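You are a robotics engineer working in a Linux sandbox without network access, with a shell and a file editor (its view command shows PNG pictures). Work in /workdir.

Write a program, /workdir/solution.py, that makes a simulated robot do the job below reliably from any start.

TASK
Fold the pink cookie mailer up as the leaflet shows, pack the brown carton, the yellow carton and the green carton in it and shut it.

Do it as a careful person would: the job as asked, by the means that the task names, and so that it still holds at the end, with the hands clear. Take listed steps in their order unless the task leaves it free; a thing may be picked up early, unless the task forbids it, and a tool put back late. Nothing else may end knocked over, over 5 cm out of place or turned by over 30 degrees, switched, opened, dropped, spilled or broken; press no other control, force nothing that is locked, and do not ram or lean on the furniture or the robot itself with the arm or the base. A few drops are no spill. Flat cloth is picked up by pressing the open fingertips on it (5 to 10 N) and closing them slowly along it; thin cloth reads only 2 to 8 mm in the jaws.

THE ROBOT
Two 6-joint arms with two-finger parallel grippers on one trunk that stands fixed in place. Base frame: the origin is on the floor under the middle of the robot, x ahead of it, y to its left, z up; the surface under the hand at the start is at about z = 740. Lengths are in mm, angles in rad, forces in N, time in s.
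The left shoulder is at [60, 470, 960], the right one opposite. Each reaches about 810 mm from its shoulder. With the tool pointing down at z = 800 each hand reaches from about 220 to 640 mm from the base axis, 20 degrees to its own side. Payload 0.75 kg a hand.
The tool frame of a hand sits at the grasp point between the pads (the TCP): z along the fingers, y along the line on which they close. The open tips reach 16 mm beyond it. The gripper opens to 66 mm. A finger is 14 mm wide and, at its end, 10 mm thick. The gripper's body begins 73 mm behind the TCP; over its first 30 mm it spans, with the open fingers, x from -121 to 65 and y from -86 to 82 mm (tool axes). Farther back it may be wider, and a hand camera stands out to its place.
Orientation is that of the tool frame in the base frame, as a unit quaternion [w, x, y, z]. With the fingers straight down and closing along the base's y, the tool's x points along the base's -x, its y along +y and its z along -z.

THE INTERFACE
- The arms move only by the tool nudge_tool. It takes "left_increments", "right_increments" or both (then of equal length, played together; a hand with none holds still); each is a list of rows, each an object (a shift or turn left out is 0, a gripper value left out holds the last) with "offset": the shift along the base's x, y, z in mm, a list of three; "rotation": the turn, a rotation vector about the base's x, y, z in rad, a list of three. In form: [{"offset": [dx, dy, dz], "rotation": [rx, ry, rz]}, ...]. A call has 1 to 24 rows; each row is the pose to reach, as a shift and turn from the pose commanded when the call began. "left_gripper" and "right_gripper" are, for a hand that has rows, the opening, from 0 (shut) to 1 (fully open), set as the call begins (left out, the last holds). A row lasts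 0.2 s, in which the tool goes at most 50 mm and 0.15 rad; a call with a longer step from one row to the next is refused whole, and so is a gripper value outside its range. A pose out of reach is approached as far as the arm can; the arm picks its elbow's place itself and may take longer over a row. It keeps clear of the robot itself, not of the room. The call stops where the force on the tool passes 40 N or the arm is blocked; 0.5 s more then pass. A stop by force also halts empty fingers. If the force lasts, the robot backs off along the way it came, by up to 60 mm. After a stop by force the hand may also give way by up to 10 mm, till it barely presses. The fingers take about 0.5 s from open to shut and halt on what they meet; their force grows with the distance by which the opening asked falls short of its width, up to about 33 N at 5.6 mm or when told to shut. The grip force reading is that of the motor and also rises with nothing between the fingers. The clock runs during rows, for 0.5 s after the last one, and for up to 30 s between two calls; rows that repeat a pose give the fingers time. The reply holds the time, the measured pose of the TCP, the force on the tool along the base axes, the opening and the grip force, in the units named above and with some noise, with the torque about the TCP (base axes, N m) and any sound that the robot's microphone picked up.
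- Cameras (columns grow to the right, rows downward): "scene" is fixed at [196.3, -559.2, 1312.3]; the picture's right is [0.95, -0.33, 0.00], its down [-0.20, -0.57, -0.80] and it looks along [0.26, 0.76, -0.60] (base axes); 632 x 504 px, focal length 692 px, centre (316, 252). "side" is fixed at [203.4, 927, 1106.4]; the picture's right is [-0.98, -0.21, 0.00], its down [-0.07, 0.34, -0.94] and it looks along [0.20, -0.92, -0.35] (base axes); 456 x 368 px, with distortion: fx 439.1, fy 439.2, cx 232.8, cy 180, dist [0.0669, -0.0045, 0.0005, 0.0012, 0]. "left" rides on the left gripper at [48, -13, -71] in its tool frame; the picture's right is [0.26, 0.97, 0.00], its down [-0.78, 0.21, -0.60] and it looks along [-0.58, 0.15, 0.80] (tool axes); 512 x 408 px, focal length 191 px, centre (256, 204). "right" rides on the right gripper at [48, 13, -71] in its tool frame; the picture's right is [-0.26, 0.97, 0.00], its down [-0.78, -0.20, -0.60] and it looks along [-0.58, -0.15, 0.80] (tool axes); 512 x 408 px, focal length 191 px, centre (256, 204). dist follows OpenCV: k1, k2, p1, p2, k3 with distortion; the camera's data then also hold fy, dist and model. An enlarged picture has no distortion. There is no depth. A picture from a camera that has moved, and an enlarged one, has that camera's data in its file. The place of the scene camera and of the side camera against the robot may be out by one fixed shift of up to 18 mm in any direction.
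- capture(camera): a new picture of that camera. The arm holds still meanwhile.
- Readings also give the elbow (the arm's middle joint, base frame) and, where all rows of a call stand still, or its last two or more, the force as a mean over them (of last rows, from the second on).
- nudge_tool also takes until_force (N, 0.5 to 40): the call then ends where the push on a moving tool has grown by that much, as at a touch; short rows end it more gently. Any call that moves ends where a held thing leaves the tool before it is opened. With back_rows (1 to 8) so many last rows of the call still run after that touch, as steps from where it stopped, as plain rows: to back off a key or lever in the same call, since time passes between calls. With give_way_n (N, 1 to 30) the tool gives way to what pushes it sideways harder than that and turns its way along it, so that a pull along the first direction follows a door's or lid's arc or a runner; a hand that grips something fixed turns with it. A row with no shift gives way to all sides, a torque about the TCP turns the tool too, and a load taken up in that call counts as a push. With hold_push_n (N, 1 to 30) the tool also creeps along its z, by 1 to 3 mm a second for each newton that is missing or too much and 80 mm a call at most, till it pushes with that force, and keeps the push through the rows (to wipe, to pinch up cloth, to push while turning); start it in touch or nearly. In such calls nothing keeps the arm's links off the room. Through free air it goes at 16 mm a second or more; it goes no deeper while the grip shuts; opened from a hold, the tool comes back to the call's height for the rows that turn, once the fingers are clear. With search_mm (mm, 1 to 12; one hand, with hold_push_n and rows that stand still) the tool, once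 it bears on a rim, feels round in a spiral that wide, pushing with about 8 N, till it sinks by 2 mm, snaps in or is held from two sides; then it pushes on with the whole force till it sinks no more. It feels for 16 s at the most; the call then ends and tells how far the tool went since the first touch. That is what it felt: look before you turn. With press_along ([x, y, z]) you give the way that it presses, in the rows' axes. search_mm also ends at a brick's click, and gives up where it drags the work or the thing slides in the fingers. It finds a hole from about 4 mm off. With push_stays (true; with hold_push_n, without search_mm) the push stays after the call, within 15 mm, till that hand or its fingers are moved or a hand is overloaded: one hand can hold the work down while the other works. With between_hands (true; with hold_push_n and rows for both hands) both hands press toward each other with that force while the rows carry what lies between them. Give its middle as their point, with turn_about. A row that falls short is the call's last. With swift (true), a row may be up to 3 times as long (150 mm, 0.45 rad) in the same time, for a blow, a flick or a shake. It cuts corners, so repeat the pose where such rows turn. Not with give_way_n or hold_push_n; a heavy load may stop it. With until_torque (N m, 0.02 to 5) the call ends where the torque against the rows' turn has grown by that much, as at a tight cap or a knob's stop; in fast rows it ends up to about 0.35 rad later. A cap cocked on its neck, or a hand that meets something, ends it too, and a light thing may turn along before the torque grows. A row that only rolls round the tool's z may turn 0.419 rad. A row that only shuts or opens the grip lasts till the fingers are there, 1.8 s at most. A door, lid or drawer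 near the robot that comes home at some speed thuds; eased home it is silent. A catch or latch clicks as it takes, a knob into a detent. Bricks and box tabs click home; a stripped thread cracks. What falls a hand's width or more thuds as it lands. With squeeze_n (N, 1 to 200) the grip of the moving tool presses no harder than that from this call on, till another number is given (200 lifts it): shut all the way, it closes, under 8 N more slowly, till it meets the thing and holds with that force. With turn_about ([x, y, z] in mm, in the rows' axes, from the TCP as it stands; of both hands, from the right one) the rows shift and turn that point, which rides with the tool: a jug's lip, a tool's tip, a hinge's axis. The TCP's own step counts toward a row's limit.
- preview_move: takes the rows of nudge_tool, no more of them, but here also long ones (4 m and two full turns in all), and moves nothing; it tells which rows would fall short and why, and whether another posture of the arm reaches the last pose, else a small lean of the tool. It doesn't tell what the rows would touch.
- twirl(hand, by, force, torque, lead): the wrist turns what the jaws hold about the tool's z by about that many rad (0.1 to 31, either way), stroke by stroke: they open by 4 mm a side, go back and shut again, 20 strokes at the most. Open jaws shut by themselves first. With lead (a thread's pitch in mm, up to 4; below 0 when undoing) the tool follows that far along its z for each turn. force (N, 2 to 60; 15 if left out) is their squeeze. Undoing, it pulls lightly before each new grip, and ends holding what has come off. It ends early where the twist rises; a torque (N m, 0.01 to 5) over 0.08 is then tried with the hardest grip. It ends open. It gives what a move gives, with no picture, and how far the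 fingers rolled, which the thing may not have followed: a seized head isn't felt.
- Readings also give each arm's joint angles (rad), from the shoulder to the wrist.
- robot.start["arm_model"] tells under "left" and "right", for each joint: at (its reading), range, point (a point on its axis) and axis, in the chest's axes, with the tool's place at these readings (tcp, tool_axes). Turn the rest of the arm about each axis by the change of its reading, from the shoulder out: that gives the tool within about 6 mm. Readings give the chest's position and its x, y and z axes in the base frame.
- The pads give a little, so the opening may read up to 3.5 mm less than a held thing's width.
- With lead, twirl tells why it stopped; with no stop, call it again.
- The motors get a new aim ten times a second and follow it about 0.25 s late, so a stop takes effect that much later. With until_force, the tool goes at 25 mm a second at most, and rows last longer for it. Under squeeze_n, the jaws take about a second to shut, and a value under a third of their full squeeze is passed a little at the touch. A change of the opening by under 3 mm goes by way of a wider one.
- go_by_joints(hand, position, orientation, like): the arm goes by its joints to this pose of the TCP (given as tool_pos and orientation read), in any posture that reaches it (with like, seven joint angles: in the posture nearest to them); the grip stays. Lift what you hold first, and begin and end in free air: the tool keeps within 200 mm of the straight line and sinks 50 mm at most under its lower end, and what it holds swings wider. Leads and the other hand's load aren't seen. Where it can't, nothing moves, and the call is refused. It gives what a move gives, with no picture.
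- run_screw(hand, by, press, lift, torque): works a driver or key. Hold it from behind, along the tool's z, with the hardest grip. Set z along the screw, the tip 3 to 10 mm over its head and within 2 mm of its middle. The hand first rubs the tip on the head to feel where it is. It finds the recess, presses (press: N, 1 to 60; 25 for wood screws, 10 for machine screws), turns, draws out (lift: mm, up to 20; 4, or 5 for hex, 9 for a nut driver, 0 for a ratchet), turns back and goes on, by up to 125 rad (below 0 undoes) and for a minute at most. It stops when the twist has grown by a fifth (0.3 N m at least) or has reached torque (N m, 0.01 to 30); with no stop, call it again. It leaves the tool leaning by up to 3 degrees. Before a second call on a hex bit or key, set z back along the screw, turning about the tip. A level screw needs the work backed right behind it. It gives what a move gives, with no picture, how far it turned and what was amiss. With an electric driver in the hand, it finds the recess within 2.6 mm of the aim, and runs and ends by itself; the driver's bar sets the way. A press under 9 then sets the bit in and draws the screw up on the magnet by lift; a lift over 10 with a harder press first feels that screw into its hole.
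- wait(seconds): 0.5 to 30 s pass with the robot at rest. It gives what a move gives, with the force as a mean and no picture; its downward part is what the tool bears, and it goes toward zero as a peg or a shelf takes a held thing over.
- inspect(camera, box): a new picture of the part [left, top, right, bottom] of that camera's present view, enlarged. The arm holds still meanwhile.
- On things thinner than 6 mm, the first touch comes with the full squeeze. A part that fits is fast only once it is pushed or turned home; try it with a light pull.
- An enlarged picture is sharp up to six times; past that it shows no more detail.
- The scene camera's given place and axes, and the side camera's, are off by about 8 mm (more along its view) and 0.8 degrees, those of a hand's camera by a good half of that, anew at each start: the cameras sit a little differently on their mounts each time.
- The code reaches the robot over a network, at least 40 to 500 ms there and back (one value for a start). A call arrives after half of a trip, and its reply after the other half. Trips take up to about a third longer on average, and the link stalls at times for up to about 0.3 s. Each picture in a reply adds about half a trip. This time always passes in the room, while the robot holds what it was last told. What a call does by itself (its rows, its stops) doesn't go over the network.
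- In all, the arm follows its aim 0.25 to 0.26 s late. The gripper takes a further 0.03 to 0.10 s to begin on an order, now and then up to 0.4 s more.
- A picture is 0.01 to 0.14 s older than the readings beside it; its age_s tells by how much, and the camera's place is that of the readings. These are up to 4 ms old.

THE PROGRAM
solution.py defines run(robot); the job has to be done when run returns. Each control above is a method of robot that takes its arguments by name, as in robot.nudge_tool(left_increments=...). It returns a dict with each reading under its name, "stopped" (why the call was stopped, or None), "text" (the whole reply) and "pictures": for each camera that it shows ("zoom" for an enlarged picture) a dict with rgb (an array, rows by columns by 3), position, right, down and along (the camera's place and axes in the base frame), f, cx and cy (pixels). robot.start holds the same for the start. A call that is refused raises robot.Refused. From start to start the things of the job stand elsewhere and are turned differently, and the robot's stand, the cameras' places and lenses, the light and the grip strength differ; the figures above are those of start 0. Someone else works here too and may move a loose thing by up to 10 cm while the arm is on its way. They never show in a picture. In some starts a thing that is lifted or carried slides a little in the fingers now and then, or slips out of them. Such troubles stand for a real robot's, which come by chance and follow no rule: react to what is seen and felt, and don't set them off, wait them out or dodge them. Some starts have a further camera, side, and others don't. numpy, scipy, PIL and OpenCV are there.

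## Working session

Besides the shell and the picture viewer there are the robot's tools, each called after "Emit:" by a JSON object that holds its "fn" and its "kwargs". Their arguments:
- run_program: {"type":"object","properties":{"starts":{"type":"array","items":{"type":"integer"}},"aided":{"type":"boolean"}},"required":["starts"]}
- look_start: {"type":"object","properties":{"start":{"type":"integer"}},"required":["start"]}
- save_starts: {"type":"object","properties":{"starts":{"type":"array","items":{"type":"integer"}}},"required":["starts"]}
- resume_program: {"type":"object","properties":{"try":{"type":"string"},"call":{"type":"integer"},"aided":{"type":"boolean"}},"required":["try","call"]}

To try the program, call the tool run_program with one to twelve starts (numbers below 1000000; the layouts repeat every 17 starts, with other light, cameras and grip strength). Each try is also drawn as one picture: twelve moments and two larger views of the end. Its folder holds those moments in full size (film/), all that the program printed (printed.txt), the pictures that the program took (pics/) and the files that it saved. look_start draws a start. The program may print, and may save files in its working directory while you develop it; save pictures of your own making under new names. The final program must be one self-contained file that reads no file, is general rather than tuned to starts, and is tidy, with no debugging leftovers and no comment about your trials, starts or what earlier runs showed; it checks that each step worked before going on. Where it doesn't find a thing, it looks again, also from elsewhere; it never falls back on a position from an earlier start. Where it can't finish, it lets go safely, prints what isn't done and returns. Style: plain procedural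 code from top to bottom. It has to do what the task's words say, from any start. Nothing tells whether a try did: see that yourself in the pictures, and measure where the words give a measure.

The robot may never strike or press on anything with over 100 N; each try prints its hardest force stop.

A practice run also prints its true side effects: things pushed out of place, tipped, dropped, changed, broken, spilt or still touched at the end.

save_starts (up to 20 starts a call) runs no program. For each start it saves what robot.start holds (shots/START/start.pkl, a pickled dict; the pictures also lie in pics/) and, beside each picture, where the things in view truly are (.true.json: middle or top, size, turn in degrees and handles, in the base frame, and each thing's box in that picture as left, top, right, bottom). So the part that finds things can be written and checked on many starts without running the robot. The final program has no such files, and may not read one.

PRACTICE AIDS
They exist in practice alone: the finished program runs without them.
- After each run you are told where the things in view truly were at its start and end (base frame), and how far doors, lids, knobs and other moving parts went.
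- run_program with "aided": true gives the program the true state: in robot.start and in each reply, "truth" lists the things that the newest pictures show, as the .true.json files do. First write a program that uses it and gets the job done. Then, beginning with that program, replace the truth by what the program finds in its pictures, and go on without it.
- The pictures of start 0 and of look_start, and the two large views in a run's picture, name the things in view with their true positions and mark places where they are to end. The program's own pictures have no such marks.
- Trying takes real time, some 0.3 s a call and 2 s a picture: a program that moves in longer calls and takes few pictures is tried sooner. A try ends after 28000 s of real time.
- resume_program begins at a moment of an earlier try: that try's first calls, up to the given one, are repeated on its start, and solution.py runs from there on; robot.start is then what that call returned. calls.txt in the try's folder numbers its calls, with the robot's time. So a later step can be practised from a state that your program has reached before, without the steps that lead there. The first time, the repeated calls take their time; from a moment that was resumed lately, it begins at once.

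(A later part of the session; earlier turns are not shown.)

Emit:
{"fn": "run_program", "kwargs": {"starts": [204,207,208,210,218,205,206,211], "aided": false}}

```text
start 204: the program ran to its end; ended at 1080 s after 607 calls; force stops 0; side effects: none; picture: runs/116_start204/film.png
truly, at the start (base frame, mm): pink cookie mailer middle [286.0, 252.0, 741.0], turned -81.0 degrees; brown carton middle [331.0, -70.0, 754.0], turned 148.0 degrees; pink cookie mailer inside top [290.0, 253.0, 743.0], turned -81.0 degrees; yellow carton middle [350.0, -159.0, 754.0], turned 72.0 degrees; green carton middle [485.0, -68.0, 754.0], turned -68.0 degrees; pink cookie mailer back wall middle [365.0, 266.0, 741.0], turned to -0.0 degrees (shut 90.0, open 0.0); pink cookie mailer right back ear middle [382.0, 155.0, 741.0], turned to 0.0 degrees (shut 90.0, open 0.0); pink cookie mailer right outer wall middle [306.0, 132.0, 741.0], turned to -0.0 degrees (shut 90.0, open 0.0); pink cookie mailer lid middle [443.0, 279.0, 741.0], turned to -0.0 degrees (shut 90.0, open 0.0); pink cookie mailer right lid wing middle [460.0, 177.0, 741.0], turned to 0.0 degrees (shut 90.0, open 0.0); pink cookie mailer right wall top middle [311.0, 100.0, 741.0], turned to -0.0 degrees (shut 90.0, open 0.0); pink cookie mailer front wall middle [207.0, 239.0, 741.0], turned to 0.0 degrees (shut 90.0, open 0.0); pink cookie mailer left back ear middle [345.0, 376.0, 741.0], turned to 0.0 degrees (shut 90.0, open 0.0); pink cookie mailer right front ear middle [226.0, 129.0, 741.0], turned to -0.0 degrees (shut 90.0, open 0.0); pink cookie mailer right inner wall middle [316.0, 69.0, 741.0], turned to -0.0 degrees (shut 90.0, open 0.0); pink cookie mailer left lid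 wing middle [426.0, 380.0, 741.0], turned to 0.0 degrees (shut 90.0, open 0.0)
truly, at the end (base frame, mm): pink cookie mailer middle [390.0, -1.0, 741.0], turned -101.0 degrees; brown carton middle [404.0, 42.0, 757.0], turned -100.0 degrees; pink cookie mailer inside top [394.0, -2.0, 743.0], turned -101.0 degrees; yellow carton middle [398.0, -2.0, 757.0], turned 80.0 degrees; green carton middle [389.0, -43.0, 757.0], turned -101.0 degrees; orange star disc middle [318.0, -336.0, 760.0], turned -90.0 degrees; blue clover disc middle [398.0, -336.0, 760.0], turned -90.0 degrees; yellow flower disc middle [238.0, -336.0, 760.0], turned -90.0 degrees; wooden disc rest middle [318.0, -336.0, 749.0], turned -90.0 degrees; clear press barrel middle [448.0, -416.0, 787.0], turned -90.0 degrees; press foot ring middle [278.0, -461.0, 752.0], turned -90.0 degrees; red press knob middle [493.0, -336.0, 754.0], turned -90.0 degrees; press plunger middle [448.0, -501.0, 785.0], turned -90.0 degrees; pink cookie mailer right wall top middle [373.0, -90.0, 799.0], turned to 91.0 degrees (shut 90.0, open 0.0); pink cookie mailer left wall top middle [407.0, 88.0, 800.0], turned to 90.2 degrees (shut 90.0, open 0.0); pink cookie mailer left front ear middle [378.0, 93.0, 769.0], turned to 89.4 degrees (shut 90.0, open 0.0)
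truly, parts that move: pink cookie mailer back wall turns from 90 (shut) to 0 (open) degrees: -0 at the start, -0 to 91.3 on the way, 91.2 at the end; pink cookie mailer right back ear turns from 90 (shut) to 0 (open) degrees: 0 at the start, -3.8 to 146.1 on the way, 89.5 at the end; pink cookie mailer right outer wall turns from 90 (shut) to 0 (open) degrees: -0 at the start, -2 to 90.5 on the way, 89.5 at the end; pink cookie mailer lid turns from 90 (shut) to 0 (open) degrees: -0 at the start, -12.6 to 91.4 on the way, 91.4 at the end; pink cookie mailer right lid wing turns from 90 (shut) to 0 (open) degrees: 0 at the start, -1 to 165.8 on the way, 95.1 at the end; pink cookie mailer right wall top turns from 90 (shut) to 0 (open) degrees: -0 at the start, -0.1 to 93.1 on the way, 91 at the end; pink cookie mailer front wall turns from 90 (shut) to 0 (open) degrees: 0 at the start, -12.4 to 143.9 on the way, 89.1 at the end; pink cookie mailer left back ear turns from 90 (shut) to 0 (open) degrees: 0 at the start, 0 to 142.6 on the way, 89.5 at the end
The mailer is folded, packed and shut.

start 207: the program ran to its end; ended at 1154 s after 649 calls; force stops 1, the hardest at 40 N; side effects: none; picture: runs/116_start207/film.png
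truly, at the start (base frame, mm): pink cookie mailer middle [344.0, 196.0, 741.0], turned -69.0 degrees; brown carton middle [339.0, -88.0, 754.0], turned 113.0 degrees; pink cookie mailer inside top [348.0, 197.0, 743.0], turned -69.0 degrees; yellow carton middle [408.0, -190.0, 754.0], turned -56.0 degrees; green carton middle [527.0, 6.0, 754.0], turned -98.0 degrees; pink cookie mailer right inner wall middle [410.0, 21.0, 741.0], turned to -0.0 degrees (shut 90.0, open 0.0); pink cookie mailer right wall top middle [399.0, 51.0, 741.0], turned to -0.0 degrees (shut 90.0, open 0.0); pink cookie mailer right front ear middle [310.0, 63.0, 741.0], turned to -0.0 degrees (shut 90.0, open 0.0); pink cookie mailer back wall middle [420.0, 224.0, 741.0], turned to -0.0 degrees (shut 90.0, open 0.0); pink cookie mailer right outer wall middle [388.0, 81.0, 741.0], turned to -0.0 degrees (shut 90.0, open 0.0); pink cookie mailer left outer wall middle [301.0, 310.0, 741.0], turned to -0.0 degrees (shut 90.0, open 0.0); pink cookie mailer front wall middle [269.0, 168.0, 741.0], turned to 0.0 degrees (shut 90.0, open 0.0); pink cookie mailer left back ear middle [379.0, 329.0, 741.0], turned to 0.0 degrees (shut 90.0, open 0.0); pink cookie mailer left front ear middle [231.0, 273.0, 741.0], turned to -0.0 degrees (shut 90.0, open 0.0); pink cookie mailer left wall top middle [290.0, 341.0, 741.0], turned to -0.0 degrees (shut 90.0, open 0.0); pink cookie mailer lid middle [494.0, 252.0, 741.0], turned to -0.0 degrees (shut 90.0, open 0.0)
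truly, at the end (base frame, mm): pink cookie mailer middle [394.0, 2.0, 741.0], turned -101.0 degrees; brown carton middle [408.0, 41.0, 757.0], turned -101.0 degrees; pink cookie mailer inside top [398.0, 1.0, 743.0], turned -101.0 degrees; yellow carton middle [398.0, 2.0, 757.0], turned -101.0 degrees; green carton middle [393.0, -39.0, 757.0], turned -101.0 degrees; yellow flower disc middle [288.0, -336.0, 760.0], turned -90.0 degrees; orange star disc middle [368.0, -336.0, 760.0], turned -90.0 degrees; wooden disc rest middle [368.0, -336.0, 749.0], turned -90.0 degrees; blue clover disc middle [448.0, -336.0, 760.0], turned -90.0 degrees; press foot ring middle [328.0, -461.0, 752.0], turned -90.0 degrees; clear press barrel middle [498.0, -416.0, 787.0], turned -90.0 degrees; pink cookie mailer right wall top middle [376.0, -87.0, 800.0], turned to 83.1 degrees (shut 90.0, open 0.0); red press knob middle [543.0, -336.0, 754.0], turned -90.0 degrees; pink cookie mailer left wall top middle [412.0, 90.0, 800.0], turned to 86.4 degrees (shut 90.0, open 0.0); pink cookie mailer left front ear middle [380.0, 96.0, 771.0], turned to 89.4 degrees (shut 90.0, open 0.0); press plunger middle [498.0, -501.0, 785.0], turned -90.0 degrees
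truly, parts that move: pink cookie mailer right inner wall turns from 90 (shut) to 0 (open) degrees: -0 at the start, -0 to 110.8 on the way, 96.2 at the end; pink cookie mailer right wall top turns from 90 (shut) to 0 (open) degrees: -0 at the start, -0.1 to 99.2 on the way, 83.1 at the end; pink cookie mailer right front ear turns from 90 (shut) to 0 (open) degrees: -0 at the start, -10.4 to 144.8 on the way, 89.4 at the end; pink cookie mailer back wall turns from 90 (shut) to 0 (open) degrees: -0 at the start, -0 to 91.3 on the way, 91.3 at the end; pink cookie mailer right outer wall turns from 90 (shut) to 0 (open) degrees: -0 at the start, -2.1 to 90.4 on the way, 89.6 at the end; pink cookie mailer left outer wall turns from 90 (shut) to 0 (open) degrees: -0 at the start, -0.6 to 90.5 on the way, 89.5 at the end; pink cookie mailer front wall turns from 90 (shut) to 0 (open) degrees: 0 at the start, -14.5 to 141.5 on the way, 83.6 at the end; pink cookie mailer left back ear turns from 90 (shut) to 0 (open) degrees: 0 at the start, 0 to 142.1 on the way, 89.5 at the end
set_aside: the brown carton isn't in the fingers
raise_front_and_back: stopped in row 7 (left hand): the force on the tool passed its limit at 40 N (the readings are from after the stop); the commanded pose is now the measured one
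The mailer is folded, packed and shut.

start 208: the program ran to its end; ended at 1274 s after 710 calls; force stops 1, the hardest at 40 N; side effects: none; picture: runs/116_start208/film.png
truly, at the start (base frame, mm): pink cookie mailer middle [336.0, 144.0, 741.0], turned -115.0 degrees; brown carton middle [392.0, -70.0, 754.0], turned -112.0 degrees; pink cookie mailer inside top [340.0, 142.0, 743.0], turned -115.0 degrees; yellow carton middle [255.0, -121.0, 754.0], turned 94.0 degrees; green carton middle [455.0, -193.0, 754.0], turned 18.0 degrees; pink cookie mailer right inner wall middle [258.0, -25.0, 741.0], turned to -0.0 degrees (shut 90.0, open 0.0); pink cookie mailer right back ear middle [361.0, 9.0, 741.0], turned to 0.0 degrees (shut 90.0, open 0.0); pink cookie mailer right wall top middle [271.0, 4.0, 741.0], turned to -0.0 degrees (shut 90.0, open 0.0); pink cookie mailer right lid wing middle [438.0, -16.0, 741.0], turned to 0.0 degrees (shut 90.0, open 0.0); pink cookie mailer right outer wall middle [285.0, 33.0, 741.0], turned to -0.0 degrees (shut 90.0, open 0.0); pink cookie mailer front wall middle [263.0, 178.0, 741.0], turned to 0.0 degrees (shut 90.0, open 0.0); pink cookie mailer left front ear middle [311.0, 279.0, 741.0], turned to -0.0 degrees (shut 90.0, open 0.0); pink cookie mailer back wall middle [409.0, 110.0, 741.0], turned to -0.0 degrees (shut 90.0, open 0.0); pink cookie mailer left outer wall middle [387.0, 255.0, 741.0], turned to -0.0 degrees (shut 90.0, open 0.0); pink cookie mailer right front ear middle [217.0, 75.0, 741.0], turned to -0.0 degrees (shut 90.0, open 0.0); pink cookie mailer left wall top middle [401.0, 285.0, 741.0], turned to -0.0 degrees (shut 90.0, open 0.0)
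truly, at the end (base frame, mm): pink cookie mailer middle [390.0, -3.0, 741.0], turned -101.0 degrees; brown carton middle [401.0, 39.0, 757.0], turned -100.0 degrees; pink cookie mailer inside top [394.0, -4.0, 743.0], turned -101.0 degrees; yellow carton middle [398.0, -4.0, 757.0], turned -101.0 degrees; green carton middle [387.0, -45.0, 757.0], turned -101.0 degrees; yellow flower disc middle [288.0, -336.0, 760.0], turned -90.0 degrees; orange star disc middle [368.0, -336.0, 760.0], turned -90.0 degrees; wooden disc rest middle [368.0, -336.0, 749.0], turned -90.0 degrees; blue clover disc middle [448.0, -336.0, 760.0], turned -90.0 degrees; press foot ring middle [328.0, -461.0, 752.0], turned -90.0 degrees; clear press barrel middle [498.0, -416.0, 787.0], turned -90.0 degrees; pink cookie mailer right wall top middle [373.0, -91.0, 800.0], turned to 86.4 degrees (shut 90.0, open 0.0); pink cookie mailer left wall top middle [407.0, 86.0, 800.0], turned to 82.4 degrees (shut 90.0, open 0.0); red press knob middle [543.0, -336.0, 754.0], turned -90.0 degrees; press plunger middle [498.0, -501.0, 785.0], turned -90.0 degrees; pink cookie mailer left front ear middle [376.0, 92.0, 771.0], turned to 89.4 degrees (shut 90.0, open 0.0)
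truly, parts that move: pink cookie mailer right inner wall turns from 90 (shut) to 0 (open) degrees: -0 at the start, -0 to 108 on the way, 92.9 at the end; pink cookie mailer right back ear turns from 90 (shut) to 0 (open) degrees: 0 at the start, -4.8 to 137.9 on the way, 89.4 at the end; pink cookie mailer right wall top turns from 90 (shut) to 0 (open) degrees: -0 at the start, -0.3 to 99.2 on the way, 86.4 at the end; pink cookie mailer right lid wing turns from 90 (shut) to 0 (open) degrees: 0 at the start, -0.6 to 165.1 on the way, 89 at the end; pink cookie mailer right outer wall turns from 90 (shut) to 0 (open) degrees: -0 at the start, -2.1 to 90.4 on the way, 89.5 at the end; pink cookie mailer front wall turns from 90 (shut) to 0 (open) degrees: 0 at the start, -17.5 to 141.6 on the way, 85.6 at the end; pink cookie mailer left front ear turns from 90 (shut) to 0 (open) degrees: -0 at the start, -40.3 to 145.2 on the way, 89.4 at the end; pink cookie mailer back wall turns from 90 (shut) to 0 (open) degrees: -0 at the start, -0 to 92.6 on the way, 91.3 at the end
raise_front_and_back: stopped in row 5 (left hand): the force on the tool passed its limit at 40 N (the readings are from after the stop); the commanded pose is now the measured one
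The mailer is folded, packed and shut.

start 210: the program ran to its end; ended at 1269 s after 633 calls; force stops 0; side effects: none; picture: runs/116_start210/film.png
truly, at the start (base frame, mm): pink cookie mailer middle [295.0, 133.0, 741.0], turned -103.0 degrees; brown carton middle [436.0, -183.0, 754.0], turned 108.0 degrees; pink cookie mailer inside top [299.0, 132.0, 743.0], turned -103.0 degrees; yellow carton middle [506.0, -85.0, 754.0], turned 105.0 degrees; green carton middle [548.0, -205.0, 754.0], turned -109.0 degrees; pink cookie mailer back wall middle [373.0, 114.0, 741.0], turned to -0.0 degrees (shut 90.0, open 0.0); pink cookie mailer right back ear middle [346.0, 5.0, 741.0], turned to 0.0 degrees (shut 90.0, open 0.0); pink cookie mailer front wall middle [217.0, 151.0, 741.0], turned to 0.0 degrees (shut 90.0, open 0.0); pink cookie mailer lid middle [450.0, 96.0, 741.0], turned to -0.0 degrees (shut 90.0, open 0.0); pink cookie mailer right outer wall middle [267.0, 13.0, 741.0], turned to -0.0 degrees (shut 90.0, open 0.0); pink cookie mailer left back ear middle [398.0, 224.0, 741.0], turned to 0.0 degrees (shut 90.0, open 0.0); pink cookie mailer right inner wall middle [252.0, -49.0, 741.0], turned to -0.0 degrees (shut 90.0, open 0.0); pink cookie mailer left outer wall middle [323.0, 252.0, 741.0], turned to -0.0 degrees (shut 90.0, open 0.0); pink cookie mailer right wall top middle [259.0, -18.0, 741.0], turned to -0.0 degrees (shut 90.0, open 0.0); pink cookie mailer right lid wing middle [427.0, -4.0, 741.0], turned to 0.0 degrees (shut 90.0, open 0.0); pink cookie mailer right front ear middle [192.0, 41.0, 741.0], turned to -0.0 degrees (shut 90.0, open 0.0)
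truly, at the end (base frame, mm): pink cookie mailer middle [383.0, 7.0, 741.0], turned -104.0 degrees; brown carton middle [394.0, 46.0, 757.0], turned 76.0 degrees; pink cookie mailer inside top [387.0, 6.0, 743.0], turned -104.0 degrees; yellow carton middle [387.0, 5.0, 757.0], turned 76.0 degrees; green carton middle [374.0, -34.0, 757.0], turned -104.0 degrees; yellow flower disc middle [288.0, -436.0, 760.0], turned -90.0 degrees; orange star disc middle [368.0, -436.0, 760.0], turned -90.0 degrees; wooden disc rest middle [368.0, -436.0, 749.0], turned -90.0 degrees; blue clover disc middle [448.0, -436.0, 760.0], turned -90.0 degrees; clear press barrel middle [498.0, -516.0, 787.0], turned -90.0 degrees; pink cookie mailer left wall top middle [406.0, 94.0, 800.0], turned to 86.8 degrees (shut 90.0, open 0.0); press foot ring middle [328.0, -561.0, 752.0], turned -90.0 degrees; pink cookie mailer right wall top middle [361.0, -80.0, 800.0], turned to 87.3 degrees (shut 90.0, open 0.0); pink cookie mailer left front ear middle [376.0, 102.0, 770.0], turned to 89.4 degrees (shut 90.0, open 0.0); red press knob middle [543.0, -436.0, 754.0], turned -90.0 degrees; pink cookie mailer left outer wall middle [407.0, 98.0, 771.0], turned to 89.5 degrees (shut 90.0, open 0.0)
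truly, parts that move: pink cookie mailer back wall turns from 90 (shut) to 0 (open) degrees: -0 at the start, -0 to 91.3 on the way, 91.3 at the end; pink cookie mailer right back ear turns from 90 (shut) to 0 (open) degrees: 0 at the start, -5.4 to 150.1 on the way, 89.5 at the end; pink cookie mailer front wall turns from 90 (shut) to 0 (open) degrees: 0 at the start, -18.3 to 146.8 on the way, 87.6 at the end; pink cookie mailer lid turns from 90 (shut) to 0 (open) degrees: -0 at the start, -11.3 to 91.4 on the way, 91.3 at the end; pink cookie mailer right outer wall turns from 90 (shut) to 0 (open) degrees: -0 at the start, -2 to 90.6 on the way, 89.5 at the end; pink cookie mailer left back ear turns from 90 (shut) to 0 (open) degrees: 0 at the start, 0 to 142.3 on the way, 89.5 at the end; pink cookie mailer right inner wall turns from 90 (shut) to 0 (open) degrees: -0 at the start, -0 to 110.9 on the way, 91.9 at the end; pink cookie mailer left outer wall turns from 90 (shut) to 0 (open) degrees: -0 at the start, -0.2 to 90.5 on the way, 89.5 at the end
The mailer is folded, packed and shut.

start 218: the program ran to its end; ended at 1326 s after 638 calls; force stops 1, the hardest at 40 N; side effects: none; picture: runs/116_start218/film.png
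truly, at the start (base frame, mm): pink cookie mailer middle [331.0, 133.0, 741.0], turned -111.0 degrees; brown carton middle [431.0, -188.0, 754.0], turned -133.0 degrees; pink cookie mailer inside top [335.0, 131.0, 743.0], turned -111.0 degrees; yellow carton middle [548.0, -126.0, 754.0], turned -36.0 degrees; green carton middle [317.0, -140.0, 754.0], turned 71.0 degrees; pink cookie mailer left outer wall middle [374.0, 247.0, 741.0], turned to -0.0 degrees (shut 90.0, open 0.0); pink cookie mailer left back ear middle [445.0, 210.0, 741.0], turned to 0.0 degrees (shut 90.0, open 0.0); pink cookie mailer back wall middle [406.0, 104.0, 741.0], turned to -0.0 degrees (shut 90.0, open 0.0); pink cookie mailer left wall top middle [386.0, 278.0, 741.0], turned to -0.0 degrees (shut 90.0, open 0.0); pink cookie mailer left front ear middle [297.0, 266.0, 741.0], turned to -0.0 degrees (shut 90.0, open 0.0); pink cookie mailer front wall middle [256.0, 161.0, 741.0], turned to 0.0 degrees (shut 90.0, open 0.0); pink cookie mailer left inner wall middle [397.0, 307.0, 741.0], turned to -0.0 degrees (shut 90.0, open 0.0); pink cookie mailer left lid wing middle [517.0, 173.0, 741.0], turned to 0.0 degrees (shut 90.0, open 0.0); pink cookie mailer lid middle [480.0, 76.0, 741.0], turned to -0.0 degrees (shut 90.0, open 0.0); pink cookie mailer right inner wall middle [265.0, -41.0, 741.0], turned to -0.0 degrees (shut 90.0, open 0.0); pink cookie mailer right wall top middle [276.0, -12.0, 741.0], turned to -0.0 degrees (shut 90.0, open 0.0)
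truly, at the end (base frame, mm): pink cookie mailer middle [394.0, 4.0, 741.0], turned -100.0 degrees; brown carton middle [403.0, 45.0, 757.0], turned 81.0 degrees; pink cookie mailer inside top [398.0, 3.0, 743.0], turned -100.0 degrees; yellow carton middle [401.0, 1.0, 757.0], turned -100.0 degrees; green carton middle [395.0, -40.0, 757.0], turned -98.0 degrees; yellow flower disc middle [288.0, -336.0, 760.0], turned -90.0 degrees; orange star disc middle [368.0, -336.0, 760.0], turned -90.0 degrees; wooden disc rest middle [368.0, -336.0, 749.0], turned -90.0 degrees; blue clover disc middle [448.0, -336.0, 760.0], turned -90.0 degrees; press foot ring middle [328.0, -461.0, 752.0], turned -90.0 degrees; clear press barrel middle [498.0, -416.0, 787.0], turned -90.0 degrees; pink cookie mailer left wall top middle [410.0, 93.0, 800.0], turned to 88.0 degrees (shut 90.0, open 0.0); pink cookie mailer right wall top middle [378.0, -85.0, 799.0], turned to 91.8 degrees (shut 90.0, open 0.0); red press knob middle [543.0, -336.0, 754.0], turned -90.0 degrees; pink cookie mailer left front ear middle [379.0, 98.0, 771.0], turned to 89.4 degrees (shut 90.0, open 0.0); press plunger middle [498.0, -501.0, 785.0], turned -90.0 degrees
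truly, parts that move: pink cookie mailer left outer wall turns from 90 (shut) to 0 (open) degrees: -0 at the start, -0.7 to 90.5 on the way, 89.5 at the end; pink cookie mailer left back ear turns from 90 (shut) to 0 (open) degrees: 0 at the start, 0 to 145.5 on the way, 89.5 at the end; pink cookie mailer back wall turns from 90 (shut) to 0 (open) degrees: -0 at the start, -0 to 92.7 on the way, 91.3 at the end; pink cookie mailer left wall top turns from 90 (shut) to 0 (open) degrees: -0 at the start, -0 to 94 on the way, 88 at the end; pink cookie mailer left front ear turns from 90 (shut) to 0 (open) degrees: -0 at the start, -34 to 148.7 on the way, 89.4 at the end; pink cookie mailer front wall turns from 90 (shut) to 0 (open) degrees: 0 at the start, -13.5 to 141.3 on the way, 85.9 at the end; pink cookie mailer left inner wall turns from 90 (shut) to 0 (open) degrees: -0 at the start, -0 to 111.4 on the way, 91.3 at the end; pink cookie mailer left lid wing turns from 90 (shut) to 0 (open) degrees: 0 at the start, 0 to 167.5 on the way, 95.8 at the end
raise_front_and_back: stopped in row 15 (left hand): the force on the tool passed its limit at 40 N (the readings are from after the stop); the commanded pose is now the measured one
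The mailer is folded, packed and shut.

start 205: the program ran to its end; ended at 1245 s after 666 calls; force stops 2, the hardest at 40 N; side effects: none; picture: runs/116_start205/film.png
truly, at the start (base frame, mm): pink cookie mailer middle [309.0, 154.0, 741.0], turned -75.0 degrees; brown carton middle [279.0, -114.0, 754.0], turned -33.0 degrees; pink cookie mailer inside top [312.0, 155.0, 743.0], turned -75.0 degrees; yellow carton middle [332.0, -209.0, 754.0], turned 101.0 degrees; green carton middle [393.0, -110.0, 754.0], turned -100.0 degrees; pink cookie mailer back wall middle [387.0, 174.0, 741.0], turned to -0.0 degrees (shut 90.0, open 0.0); pink cookie mailer front wall middle [231.0, 133.0, 741.0], turned to 0.0 degrees (shut 90.0, open 0.0); pink cookie mailer right outer wall middle [340.0, 35.0, 741.0], turned to -0.0 degrees (shut 90.0, open 0.0); pink cookie mailer right back ear middle [414.0, 65.0, 741.0], turned to 0.0 degrees (shut 90.0, open 0.0); pink cookie mailer right front ear middle [261.0, 25.0, 741.0], turned to -0.0 degrees (shut 90.0, open 0.0); pink cookie mailer right wall top middle [348.0, 4.0, 741.0], turned to -0.0 degrees (shut 90.0, open 0.0); pink cookie mailer right inner wall middle [356.0, -27.0, 741.0], turned to -0.0 degrees (shut 90.0, open 0.0); pink cookie mailer lid middle [463.0, 194.0, 741.0], turned to -0.0 degrees (shut 90.0, open 0.0); pink cookie mailer left outer wall middle [277.0, 272.0, 741.0], turned to -0.0 degrees (shut 90.0, open 0.0); pink cookie mailer left back ear middle [357.0, 282.0, 741.0], turned to 0.0 degrees (shut 90.0, open 0.0); pink cookie mailer left front ear middle [204.0, 242.0, 741.0], turned to -0.0 degrees (shut 90.0, open 0.0)
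truly, at the end (base frame, mm): pink cookie mailer middle [393.0, -4.0, 741.0], turned -103.0 degrees; brown carton middle [406.0, 41.0, 757.0], turned 77.0 degrees; pink cookie mailer inside top [397.0, -5.0, 743.0], turned -103.0 degrees; yellow carton middle [400.0, -2.0, 757.0], turned 78.0 degrees; green carton middle [390.0, -42.0, 757.0], turned 78.0 degrees; orange star disc middle [318.0, -386.0, 760.0], turned -90.0 degrees; yellow flower disc middle [238.0, -386.0, 760.0], turned -90.0 degrees; blue clover disc middle [398.0, -386.0, 760.0], turned -90.0 degrees; wooden disc rest middle [318.0, -386.0, 749.0], turned -90.0 degrees; clear press barrel middle [448.0, -466.0, 787.0], turned -90.0 degrees; red press knob middle [493.0, -386.0, 754.0], turned -90.0 degrees; press foot ring middle [278.0, -511.0, 752.0], turned -90.0 degrees; pink cookie mailer right wall top middle [374.0, -92.0, 800.0], turned to 84.3 degrees (shut 90.0, open 0.0); pink cookie mailer left wall top middle [413.0, 84.0, 800.0], turned to 89.2 degrees (shut 90.0, open 0.0); pink cookie mailer right outer wall middle [373.0, -95.0, 771.0], turned to 89.5 degrees (shut 90.0, open 0.0); press plunger middle [448.0, -551.0, 785.0], turned -90.0 degrees
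truly, parts that move: pink cookie mailer back wall turns from 90 (shut) to 0 (open) degrees: -0 at the start, -0 to 92.7 on the way, 91.3 at the end; pink cookie mailer front wall turns from 90 (shut) to 0 (open) degrees: 0 at the start, -15.5 to 142.6 on the way, 86.6 at the end; pink cookie mailer right outer wall turns from 90 (shut) to 0 (open) degrees: -0 at the start, -2 to 90.5 on the way, 89.5 at the end; pink cookie mailer right back ear turns from 90 (shut) to 0 (open) degrees: 0 at the start, -4 to 142.5 on the way, 89.5 at the end; pink cookie mailer right front ear turns from 90 (shut) to 0 (open) degrees: -0 at the start, -12.9 to 156.1 on the way, 89.4 at the end; pink cookie mailer right wall top turns from 90 (shut) to 0 (open) degrees: -0 at the start, -0.2 to 99.3 on the way, 84.3 at the end; pink cookie mailer right inner wall turns from 90 (shut) to 0 (open) degrees: -0 at the start, -0 to 111.2 on the way, 94.9 at the end; pink cookie mailer lid turns from 90 (shut) to 0 (open) degrees: -0 at the start, -5 to 91.4 on the way, 91.3 at the end
raise_front_and_back: stopped in row 5 (left hand): the force on the tool passed its limit at 40 N (the readings are from after the stop); the commanded pose is now the measured one
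raise_front_and_back: stopped in row 13 (left hand): the force on the tool passed its limit at 40 N (the readings are from after the stop); the commanded pose is now the measured one
The mailer is folded, packed and shut.

start 206: the program ran to its end; ended at 812 s after 457 calls; force stops 0; side effects: none; picture: runs/116_start206/film.png
truly, at the start (base frame, mm): pink cookie mailer middle [308.0, 140.0, 741.0], turned -82.0 degrees; brown carton middle [571.0, -67.0, 754.0], turned -69.0 degrees; pink cookie mailer inside top [312.0, 141.0, 743.0], turned -82.0 degrees; yellow carton middle [465.0, -67.0, 754.0], turned -70.0 degrees; green carton middle [393.0, -176.0, 754.0], turned -76.0 degrees; pink cookie mailer back wall middle [388.0, 151.0, 741.0], turned to -0.0 degrees (shut 90.0, open 0.0); pink cookie mailer left back ear middle [371.0, 262.0, 741.0], turned to 0.0 degrees (shut 90.0, open 0.0); pink cookie mailer lid middle [466.0, 162.0, 741.0], turned to -0.0 degrees (shut 90.0, open 0.0); pink cookie mailer left lid wing middle [452.0, 264.0, 741.0], turned to 0.0 degrees (shut 90.0, open 0.0); pink cookie mailer left outer wall middle [291.0, 261.0, 741.0], turned to -0.0 degrees (shut 90.0, open 0.0); pink cookie mailer left wall top middle [286.0, 293.0, 741.0], turned to -0.0 degrees (shut 90.0, open 0.0); pink cookie mailer right inner wall middle [334.0, -44.0, 741.0], turned to -0.0 degrees (shut 90.0, open 0.0); pink cookie mailer right wall top middle [329.0, -13.0, 741.0], turned to -0.0 degrees (shut 90.0, open 0.0); pink cookie mailer left inner wall middle [282.0, 325.0, 741.0], turned to -0.0 degrees (shut 90.0, open 0.0); pink cookie mailer front wall middle [228.0, 129.0, 741.0], turned to 0.0 degrees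 (shut 90.0, open 0.0); pink cookie mailer right back ear middle [402.0, 40.0, 741.0], turned to 0.0 degrees (shut 90.0, open 0.0)
truly, at the end (base frame, mm): pink cookie mailer middle [386.0, 27.0, 741.0], turned -88.0 degrees; brown carton middle [386.0, 62.0, 757.0], turned -87.0 degrees; pink cookie mailer inside top [390.0, 27.0, 743.0], turned -88.0 degrees; yellow carton middle [564.0, -251.0, 754.0], turned -90.0 degrees; green carton middle [388.0, -252.0, 754.0], turned -90.0 degrees; pink cookie mailer tuck flap middle [444.0, 29.0, 925.0], turned to 1.3 degrees (shut 90.0, open 0.0); pink cookie mailer right lid wing middle [446.0, -74.0, 850.0], turned to 0.0 degrees (shut 90.0, open 0.0); pink cookie mailer lid middle [442.0, 29.0, 849.0], turned to 0.7 degrees (shut 90.0, open 0.0); pink cookie mailer right wall top middle [390.0, -63.0, 799.0], turned to 93.7 degrees (shut 90.0, open 0.0); pink cookie mailer left lid wing middle [438.0, 132.0, 850.0], turned to 0.8 degrees (shut 90.0, open 0.0); pink cookie mailer left wall top middle [383.0, 117.0, 800.0], turned to 90.4 degrees (shut 90.0, open 0.0); pink cookie mailer right outer wall middle [390.0, -66.0, 771.0], turned to 89.5 degrees (shut 90.0, open 0.0); pink cookie mailer right inner wall middle [389.0, -59.0, 771.0], turned to 85.6 degrees (shut 90.0, open 0.0); pink cookie mailer right back ear middle [420.0, -62.0, 770.0], turned to 89.4 degrees (shut 90.0, open 0.0); pink cookie mailer right front ear middle [360.0, -64.0, 769.0], turned to 89.4 degrees (shut 90.0, open 0.0); pink cookie mailer left front ear middle [353.0, 116.0, 769.0], turned to 89.4 degrees (shut 90.0, open 0.0)
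truly, parts that move: pink cookie mailer back wall turns from 90 (shut) to 0 (open) degrees: -0 at the start, -0 to 92.7 on the way, 87.2 at the end; pink cookie mailer left back ear turns from 90 (shut) to 0 (open) degrees: 0 at the start, 0 to 144.9 on the way, 89.4 at the end; pink cookie mailer lid turns from 90 (shut) to 0 (open) degrees: -0 at the start, -4.3 to 10.8 on the way, 0.7 at the end; pink cookie mailer left lid wing turns from 90 (shut) to 0 (open) degrees: 0 at the start, 0 to 1 on the way, 0.8 at the end; pink cookie mailer left outer wall turns from 90 (shut) to 0 (open) degrees: -0 at the start, -0.4 to 90.5 on the way, 89.5 at the end; pink cookie mailer left wall top turns from 90 (shut) to 0 (open) degrees: -0 at the start, -0 to 91.2 on the way, 90.4 at the end; pink cookie mailer right inner wall turns from 90 (shut) to 0 (open) degrees: -0 at the start, -0 to 111.1 on the way, 85.6 at the end; pink cookie mailer right wall top turns from 90 (shut) to 0 (open) degrees: -0 at the start, -0.3 to 99.2 on the way, 93.7 at the end
pack: the brown carton isn't in the fingers
pack: right hand out of reach, approached as far as the arm can: row 2
the right hand couldn't draw back: right hand out of reach, approached as far as the arm can: row 3
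the right hand couldn't draw back: stopped in row 5 (right hand): the arm was blocked; the commanded pose is now the measured one
The job isn't done: right hand out of reach, approached as far as the arm can: row 12

start 211: the program ran to its end; ended at 1049 s after 595 calls; force stops 0; side effects: none; picture: runs/116_start211/film.png
truly, at the start (base frame, mm): pink cookie mailer middle [249.0, 115.0, 741.0], turned -83.0 degrees; brown carton middle [500.0, -305.0, 754.0], turned -12.0 degrees; pink cookie mailer inside top [253.0, 115.0, 743.0], turned -83.0 degrees; yellow carton middle [470.0, -45.0, 754.0], turned -73.0 degrees; green carton middle [506.0, -184.0, 754.0], turned -110.0 degrees; pink cookie mailer right inner wall middle [271.0, -70.0, 741.0], turned to -0.0 degrees (shut 90.0, open 0.0); pink cookie mailer back wall middle [329.0, 125.0, 741.0], turned to -0.0 degrees (shut 90.0, open 0.0); pink cookie mailer right wall top middle [268.0, -39.0, 741.0], turned to -0.0 degrees (shut 90.0, open 0.0); pink cookie mailer right back ear middle [341.0, 13.0, 741.0], turned to 0.0 degrees (shut 90.0, open 0.0); pink cookie mailer right outer wall middle [264.0, -7.0, 741.0], turned to -0.0 degrees (shut 90.0, open 0.0); blue clover disc middle [398.0, -436.0, 760.0], turned -90.0 degrees; pink cookie mailer front wall middle [169.0, 105.0, 741.0], turned to 0.0 degrees (shut 90.0, open 0.0); orange star disc middle [318.0, -436.0, 760.0], turned -90.0 degrees; pink cookie mailer lid middle [407.0, 134.0, 741.0], turned to -0.0 degrees (shut 90.0, open 0.0); pink cookie mailer right front ear middle [184.0, -7.0, 741.0], turned to -0.0 degrees (shut 90.0, open 0.0); pink cookie mailer right lid wing middle [420.0, 32.0, 741.0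], turned to 0.0 degrees (shut 90.0, open 0.0)
truly, at the end (base frame, mm): pink cookie mailer middle [393.0, -6.0, 741.0], turned -101.0 degrees; brown carton middle [407.0, 38.0, 757.0], turned -101.0 degrees; pink cookie mailer inside top [397.0, -7.0, 743.0], turned -101.0 degrees; yellow carton middle [396.0, -3.0, 757.0], turned -102.0 degrees; green carton middle [387.0, -47.0, 757.0], turned 78.0 degrees; orange star disc middle [318.0, -436.0, 760.0], turned -90.0 degrees; yellow flower disc middle [238.0, -436.0, 760.0], turned -90.0 degrees; blue clover disc middle [398.0, -436.0, 760.0], turned -90.0 degrees; wooden disc rest middle [318.0, -436.0, 749.0], turned -90.0 degrees; clear press barrel middle [448.0, -516.0, 787.0], turned -90.0 degrees; red press knob middle [493.0, -436.0, 754.0], turned -90.0 degrees; pink cookie mailer right wall top middle [375.0, -95.0, 800.0], turned to 82.8 degrees (shut 90.0, open 0.0); pink cookie mailer left wall top middle [411.0, 82.0, 800.0], turned to 86.3 degrees (shut 90.0, open 0.0); pink cookie mailer left front ear middle [379.0, 88.0, 771.0], turned to 89.4 degrees (shut 90.0, open 0.0); press foot ring middle [278.0, -561.0, 752.0], turned -90.0 degrees; pink cookie mailer right outer wall middle [375.0, -98.0, 771.0], turned to 89.6 degrees (shut 90.0, open 0.0)
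truly, parts that move: pink cookie mailer right inner wall turns from 90 (shut) to 0 (open) degrees: -0 at the start, -0 to 110.8 on the way, 96.4 at the end; pink cookie mailer back wall turns from 90 (shut) to 0 (open) degrees: -0 at the start, -0 to 91.3 on the way, 91.3 at the end; pink cookie mailer right wall top turns from 90 (shut) to 0 (open) degrees: -0 at the start, -0.2 to 95.8 on the way, 82.8 at the end; pink cookie mailer right back ear turns from 90 (shut) to 0 (open) degrees: 0 at the start, -2.6 to 141.7 on the way, 89.5 at the end; pink cookie mailer right outer wall turns from 90 (shut) to 0 (open) degrees: -0 at the start, -2.1 to 90.4 on the way, 89.6 at the end; pink cookie mailer front wall turns from 90 (shut) to 0 (open) degrees: 0 at the start, -9.3 to 140.6 on the way, 83.9 at the end; pink cookie mailer lid turns from 90 (shut) to 0 (open) degrees: -0 at the start, -7.4 to 91.4 on the way, 91.4 at the end; pink cookie mailer right front ear turns from 90 (shut) to 0 (open) degrees: -0 at the start, -8.7 to 143.7 on the way, 89.4 at the end
The mailer is folded, packed and shut.
```

View /workdir/runs/116_start207/film.png

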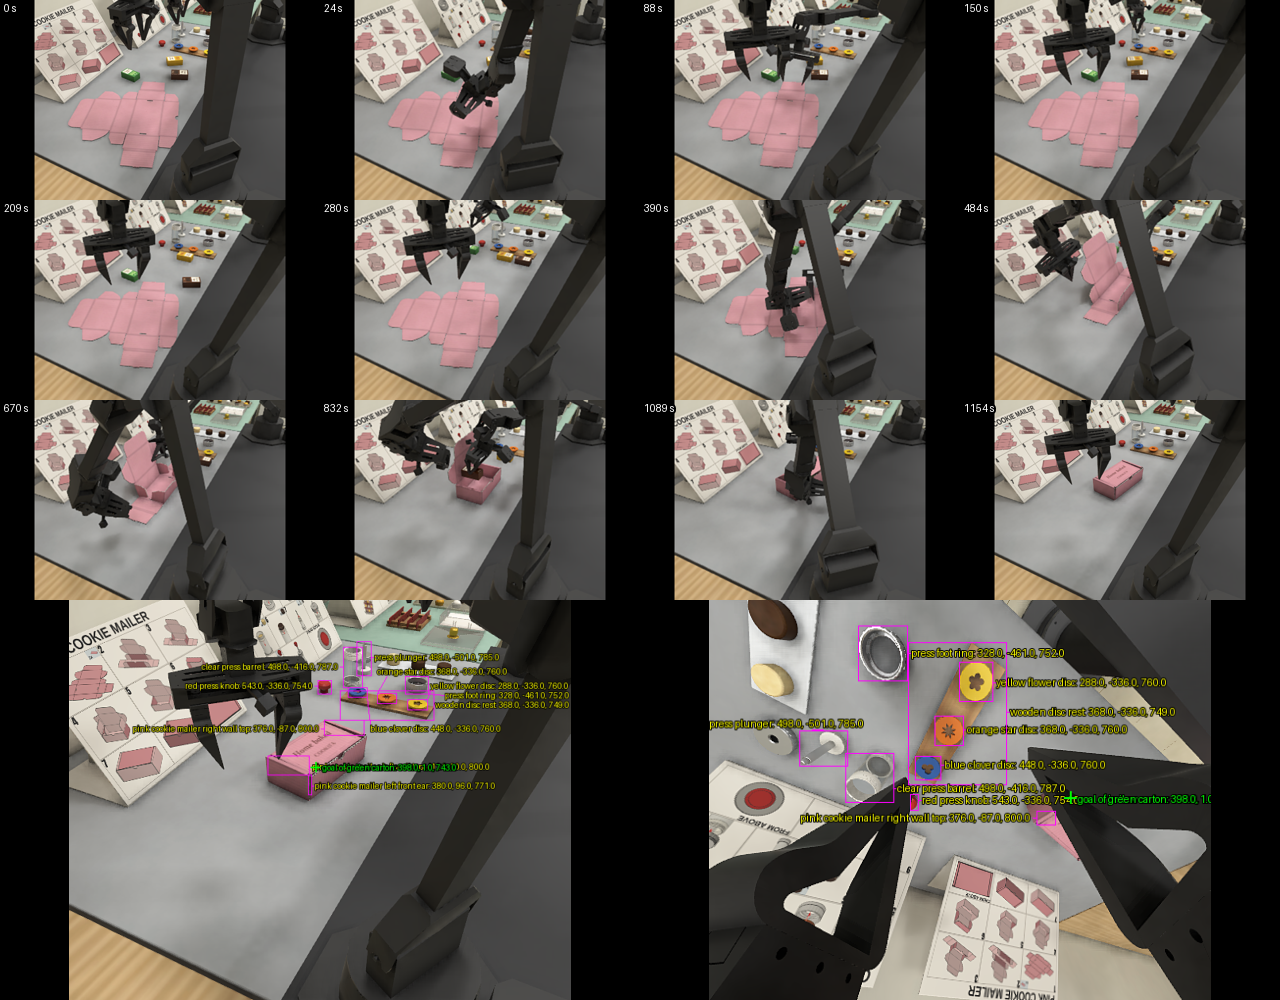

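View /workdir/runs/116_start206/film.png

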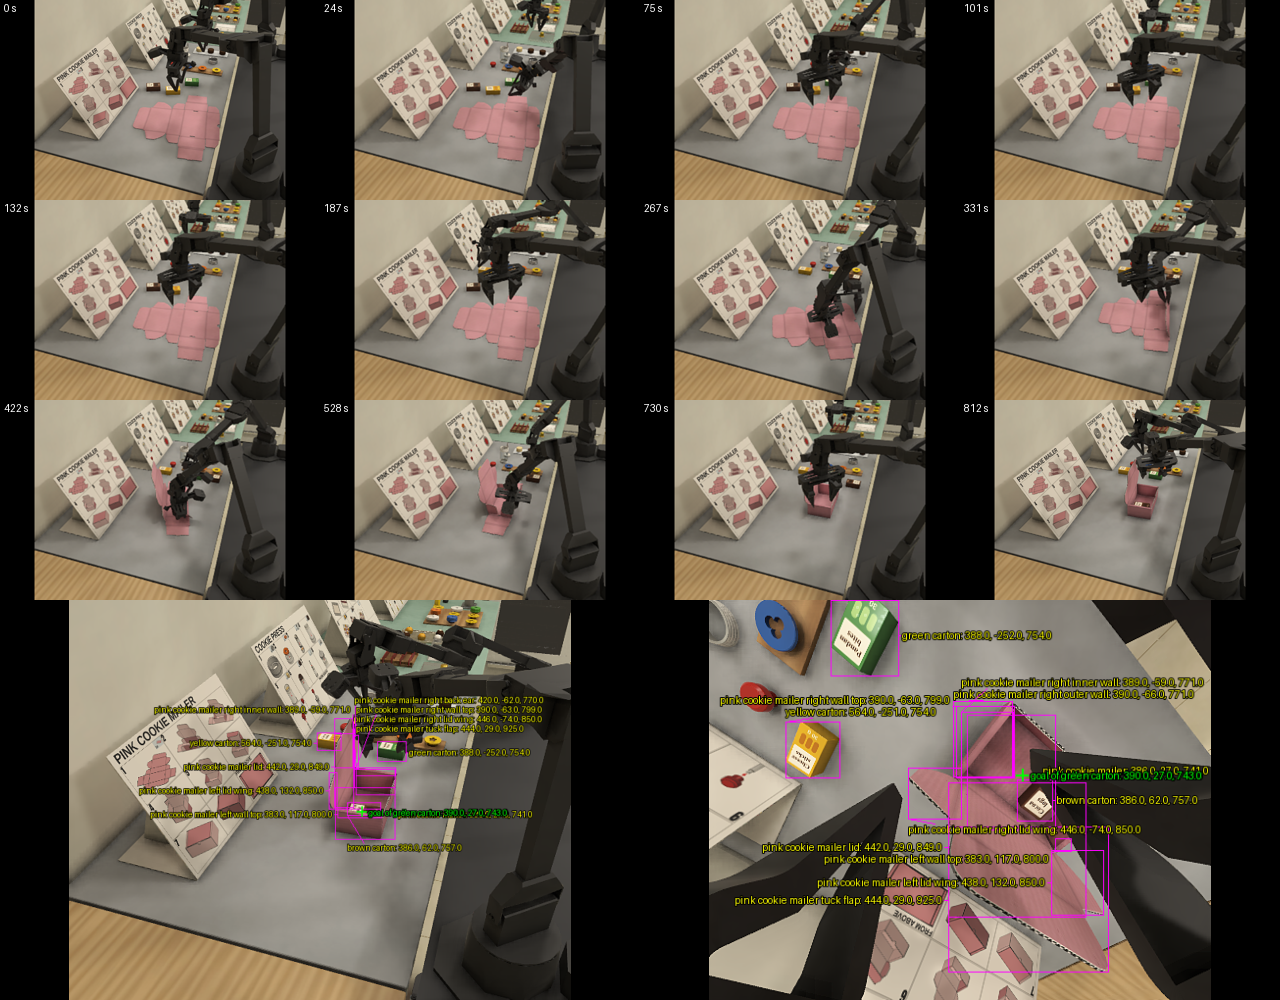

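```bash
cd /workdir; ls runs/116_start206 | head; tail -n 32 runs/116_start206/calls.txt | cut -c1-220; cat f/p6_pack.py
```

```text
calls.txt
film
film.png
pics
printed.txt
solution.py
426 764.9 s nudge_tool
427 766.5 s nudge_tool
428 768.1 s nudge_tool
429 770.3 s nudge_tool
430 771.4 s nudge_tool
431 773.3 s nudge_tool
432 774.9 s nudge_tool
433 775.9 s nudge_tool
434 776.7 s nudge_tool
435 777.5 s nudge_tool
436 778.7 s nudge_tool
437 779.5 s go_by_joints
438 780.4 s go_by_joints
439 785.5 s nudge_tool
440 786.4 s nudge_tool
441 787.3 s nudge_tool
442 788.2 s go_by_joints
443 789.0 s go_by_joints
444 792.7 s nudge_tool
445 793.5 s nudge_tool
446 795.1 s nudge_tool
447 796.5 s nudge_tool
448 797.3 s nudge_tool
449 799.1 s nudge_tool
450 801.3 s nudge_tool
451 802.2 s go_by_joints
452 803.3 s go_by_joints
453 806.8 s nudge_tool
454 807.7 s nudge_tool
455 808.5 s nudge_tool
456 810.3 s nudge_tool
457 811.8 s nudge_tool


# ---------------------------------------------------------------- the cartons

SLOTS = ((45, 42), (-10, 1), (-47, -41))    # v at which a carton goes in, and v at which it is let go
PACKING_PITCH = -18
GRASP_HEIGHT = 15
GRASP_OPENING = 56
ROW = (290, 380, 470, 560)
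HAND_LANE = vec((345, -100), (545, -100), (545, -205), (345, -205))


def work_area():
    """For each cell of the table's grid, its distance from where the mailer and the low hands will pass."""
    grid = table_grid(5)
    free = np.ones(grid.shape[:2], np.uint8)
    outlines = [HAND_LANE]
    stops = [frame(), SCOOPING_PLACE, *REARING_WAY, WAY_HOME, HOME]
    for leg, (start, end) in enumerate(zip(stops, stops[1:])):
        for x, y, yaw in np.linspace(start, start + np.r_[end[:2] - start[:2], wrap(end[2] - start[2])], 12):
            outlines += [np.array(panel[3]) @ rz(yaw)[:2, :2].T + (x, y) for name, panel in PANELS.items()
                         if leg < 3 or name.split()[-1] in ("floor", "outer", "top", "inner")]
    for outline in outlines:
        cv2.fillPoly(free, [np.round((outline - grid[0, 0, :2]) / 5).astype(np.int32)], 0)
    return 5 * cv2.distanceTransform(free, cv2.DIST_L2, 5)


def gap_to(area, pose):
    columns, rows = np.round((carton_points(pose)[:, :2] - table_grid(5)[0, 0, :2]) / 5).astype(int).T
    return area[rows, columns].min()


def in_the_way():
    area = work_area()
    return sorted((c for c in COLOURS if gap_to(area, job.cartons[c]) < 14), key=lambda c: job.cartons[c][1])


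def obstacles_for(colour):
    return np.vstack([mailer_points()] + [carton_points(job.cartons[c]) for c in COLOURS if c != colour])


def over_carton(pose, turn, pitch, lean=0):
    axes = rz(pose[2] + turn) @ rx(lean) @ tool_axes("right", pitch, 0, -180)
    return vec(*pose[:2], TABLE + GRASP_HEIGHT) - axes @ TIP, axes, ZERO


def best_grasp(pose, obstacles, pitches, leans=(0,)):
    """The (turn, pitch, lean) that suits best to take a carton at a pose; None if none does."""
    found = []
    for turn, pitch, lean in itertools.product((0, 180), pitches, leans):
        grasp = over_carton(pose, turn, pitch, lean)
        postures = [posture("right", *w[:2]) for w in (grasp, shifted(grasp, z=70), shifted(grasp, z=25, back=110))]
        if all(q is not None and q[1] < 1.16 and q[4] > 0.3 and abs(q[5]) < 2.9 for q in postures):
            gap = min(room("right", shifted(grasp, back=back), GRASP_OPENING, obstacles) for back in (0, 25, 110))
            strain = max(0, 0.6 - min(q[4] for q in postures)) + max(0, max(q[2] for q in postures) - 2.6)
            if gap > 3:
                found.append((abs(lean) + abs(pitch) / 4 + 40 * strain - min(gap, 20), (turn, pitch, lean)))
    return min(found)[1] if found else None


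def take_carton(colour, way):
    """Picks a carton up in one of the ways that best_grasp tells."""
    hand, grasp = "right", over_carton(job.cartons[colour], *way)
    swing({hand: shifted(grasp, z=25, back=110), "left": parked("left")}, {hand: OPEN})
    move(hand, shifted(grasp, back=110), free=True)
    grasp = over_carton(look_at_carton(colour), *way)
    move(hand, shifted(grasp, back=25), 20, grip=GRASP_OPENING, free=True)
    settle(hand)
    move(hand, grasp, 8)
    need(norm(measured(hand)[0] - grasp[0]) < 7, f"a finger has met the {colour} carton")
    set_grip(hand, 0, squeeze_n=15)
    set_grip(hand, 0)
    need(23 < width(hand) < 44, f"the {colour} carton isn't in the fingers")
    job.carrying = grasp
    move(hand, shifted(grasp, z=70), 20)


def release_carton(opening, waypoint):
    need(width("right") > 23, "the carton has slipped from the fingers")
    job.carrying = None
    move("right", waypoint, grip=opening, squeeze_n=200)


def put_back():
    """Sets the held carton down where it was picked up."""
    hand, grasp = "right", job.carrying
    _, v, z = where(hand)
    raised = shifted(arms[hand].aim, z=max(0, 100 - z))
    move(hand, [raised, shifted(raised, v=min(0, -280 - v) * side_is_shut("right"))], 20)
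    swing({hand: shifted(grasp, z=85)})
    move(hand, shifted(grasp, z=1), 8)


def free_spot(colour, pitch):
    """A pose out of the way at which a carton can be set down and later be taken for packing."""
    obstacles, now, area = obstacles_for(colour), job.cartons[colour], work_area()
    others = np.vstack([carton_points(job.cartons[c]) for c in COLOURS if c != colour])[:, :2]
    spots = [vec(x, y, 0) for x in range(290, 575, 10) for y in range(-250, -150, 10)]
    for pose in sorted(spots, key=lambda pose: norm(pose[:2] - now[:2]) / 4 + pose[1] + 150 * (pose[0] not in ROW)):
        beside = (np.abs(others - pose[:2]) - (CARTON[:2] / 2 + (14, 34))).max(1).min()
        if beside > 0 and gap_to(area, pose) > 19 and best_grasp(pose, obstacles, [PACKING_PITCH]):
            way = best_grasp(pose, obstacles, [pitch])
            if way:
                return over_carton(pose, *way), pose
    return None


def set_aside(*colours):
    """Moves the first of these cartons for which there is a grasp and a free spot."""
    for colour in colours:
        way = best_grasp(job.cartons[colour], obstacles_for(colour), (0, -18, 18, -30, 30), (0, -8, 8, -15, 15))
        found = way and free_spot(colour, way[1])
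        if found:
            break
    need(found, "there is no way to set a carton aside")
    take_carton(colour, way)
    down, job.cartons[colour] = found
    swing({"right": shifted(down, z=70)})
    move("right", shifted(down, z=12), 15, free=True)
    move("right", shifted(down, z=1), 5)
    release_carton(GRASP_OPENING, shifted(down, z=1))
    move("right", [shifted(down, back=45), shifted(down, back=45, z=90)], 25, free=True)


def over_box(u, v, z):
    return spot((u, v, z), tool_axes("right", PACKING_PITCH, 0, -180))


def sink_into_box(u, v, depth):
    """Lowers the held carton beside the packed ones, a little aside if it lands on one."""
    for aside in (0, -5, 5, -10, 10, 0):
        move("right", [over_box(u, v + aside, 56), over_box(u, v + aside, depth)], 8)
        if where("right")[2] < max(depth + 5, 40):
            break
        move("right", over_box(u, v + aside, 56), 8)


def pack(colour):
    """Packs the cartons close together, which leaves room for the lid's wings along the side walls."""
    def clearance(slot):
        return min([abs(slot[1] - taken) for taken in job.packed.values()] + [24])

    hand, (entry, end) = "right", max(SLOTS, key=clearance)
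    way = best_grasp(job.cartons[colour], obstacles_for(colour), [PACKING_PITCH])
    if not way:
        return set_aside(colour)
    q = posture(hand, *over_box(4, entry, 28)[:2])
    if q is None or q[1] > 1.18:
        hold_side("left", CLOSING_PLACE)
        return free_side("left")

    take_carton(colour, way)
    place, axes, _ = arms[hand].aim
    move(hand, (vec(place[0], min(place[1], job.origin[1] - 280), TABLE + 100), axes, ZERO), 25)
    swing({hand: over_box(4, -280, 105)})
    move(hand, over_box(4, entry, 100), 25)
    look(["left"])
    u, depth = np.clip(1 - slide_in_hand(colour), -12, 9), 38 if job.packed else 27
    move(hand, over_box(u, entry, 84), 10, free=True)
    settle(hand)
    sink_into_box(u, entry, depth)
    move(hand, [over_box(u, end, depth), over_box(u, end, depth - 2)], 3)
    release_carton(45, arms[hand].aim)
    move(hand, over_box(u, end, 70), 10)
    move(hand, [over_box(4, end, 115), over_box(4, -200, 150)], 25, free=True)
```

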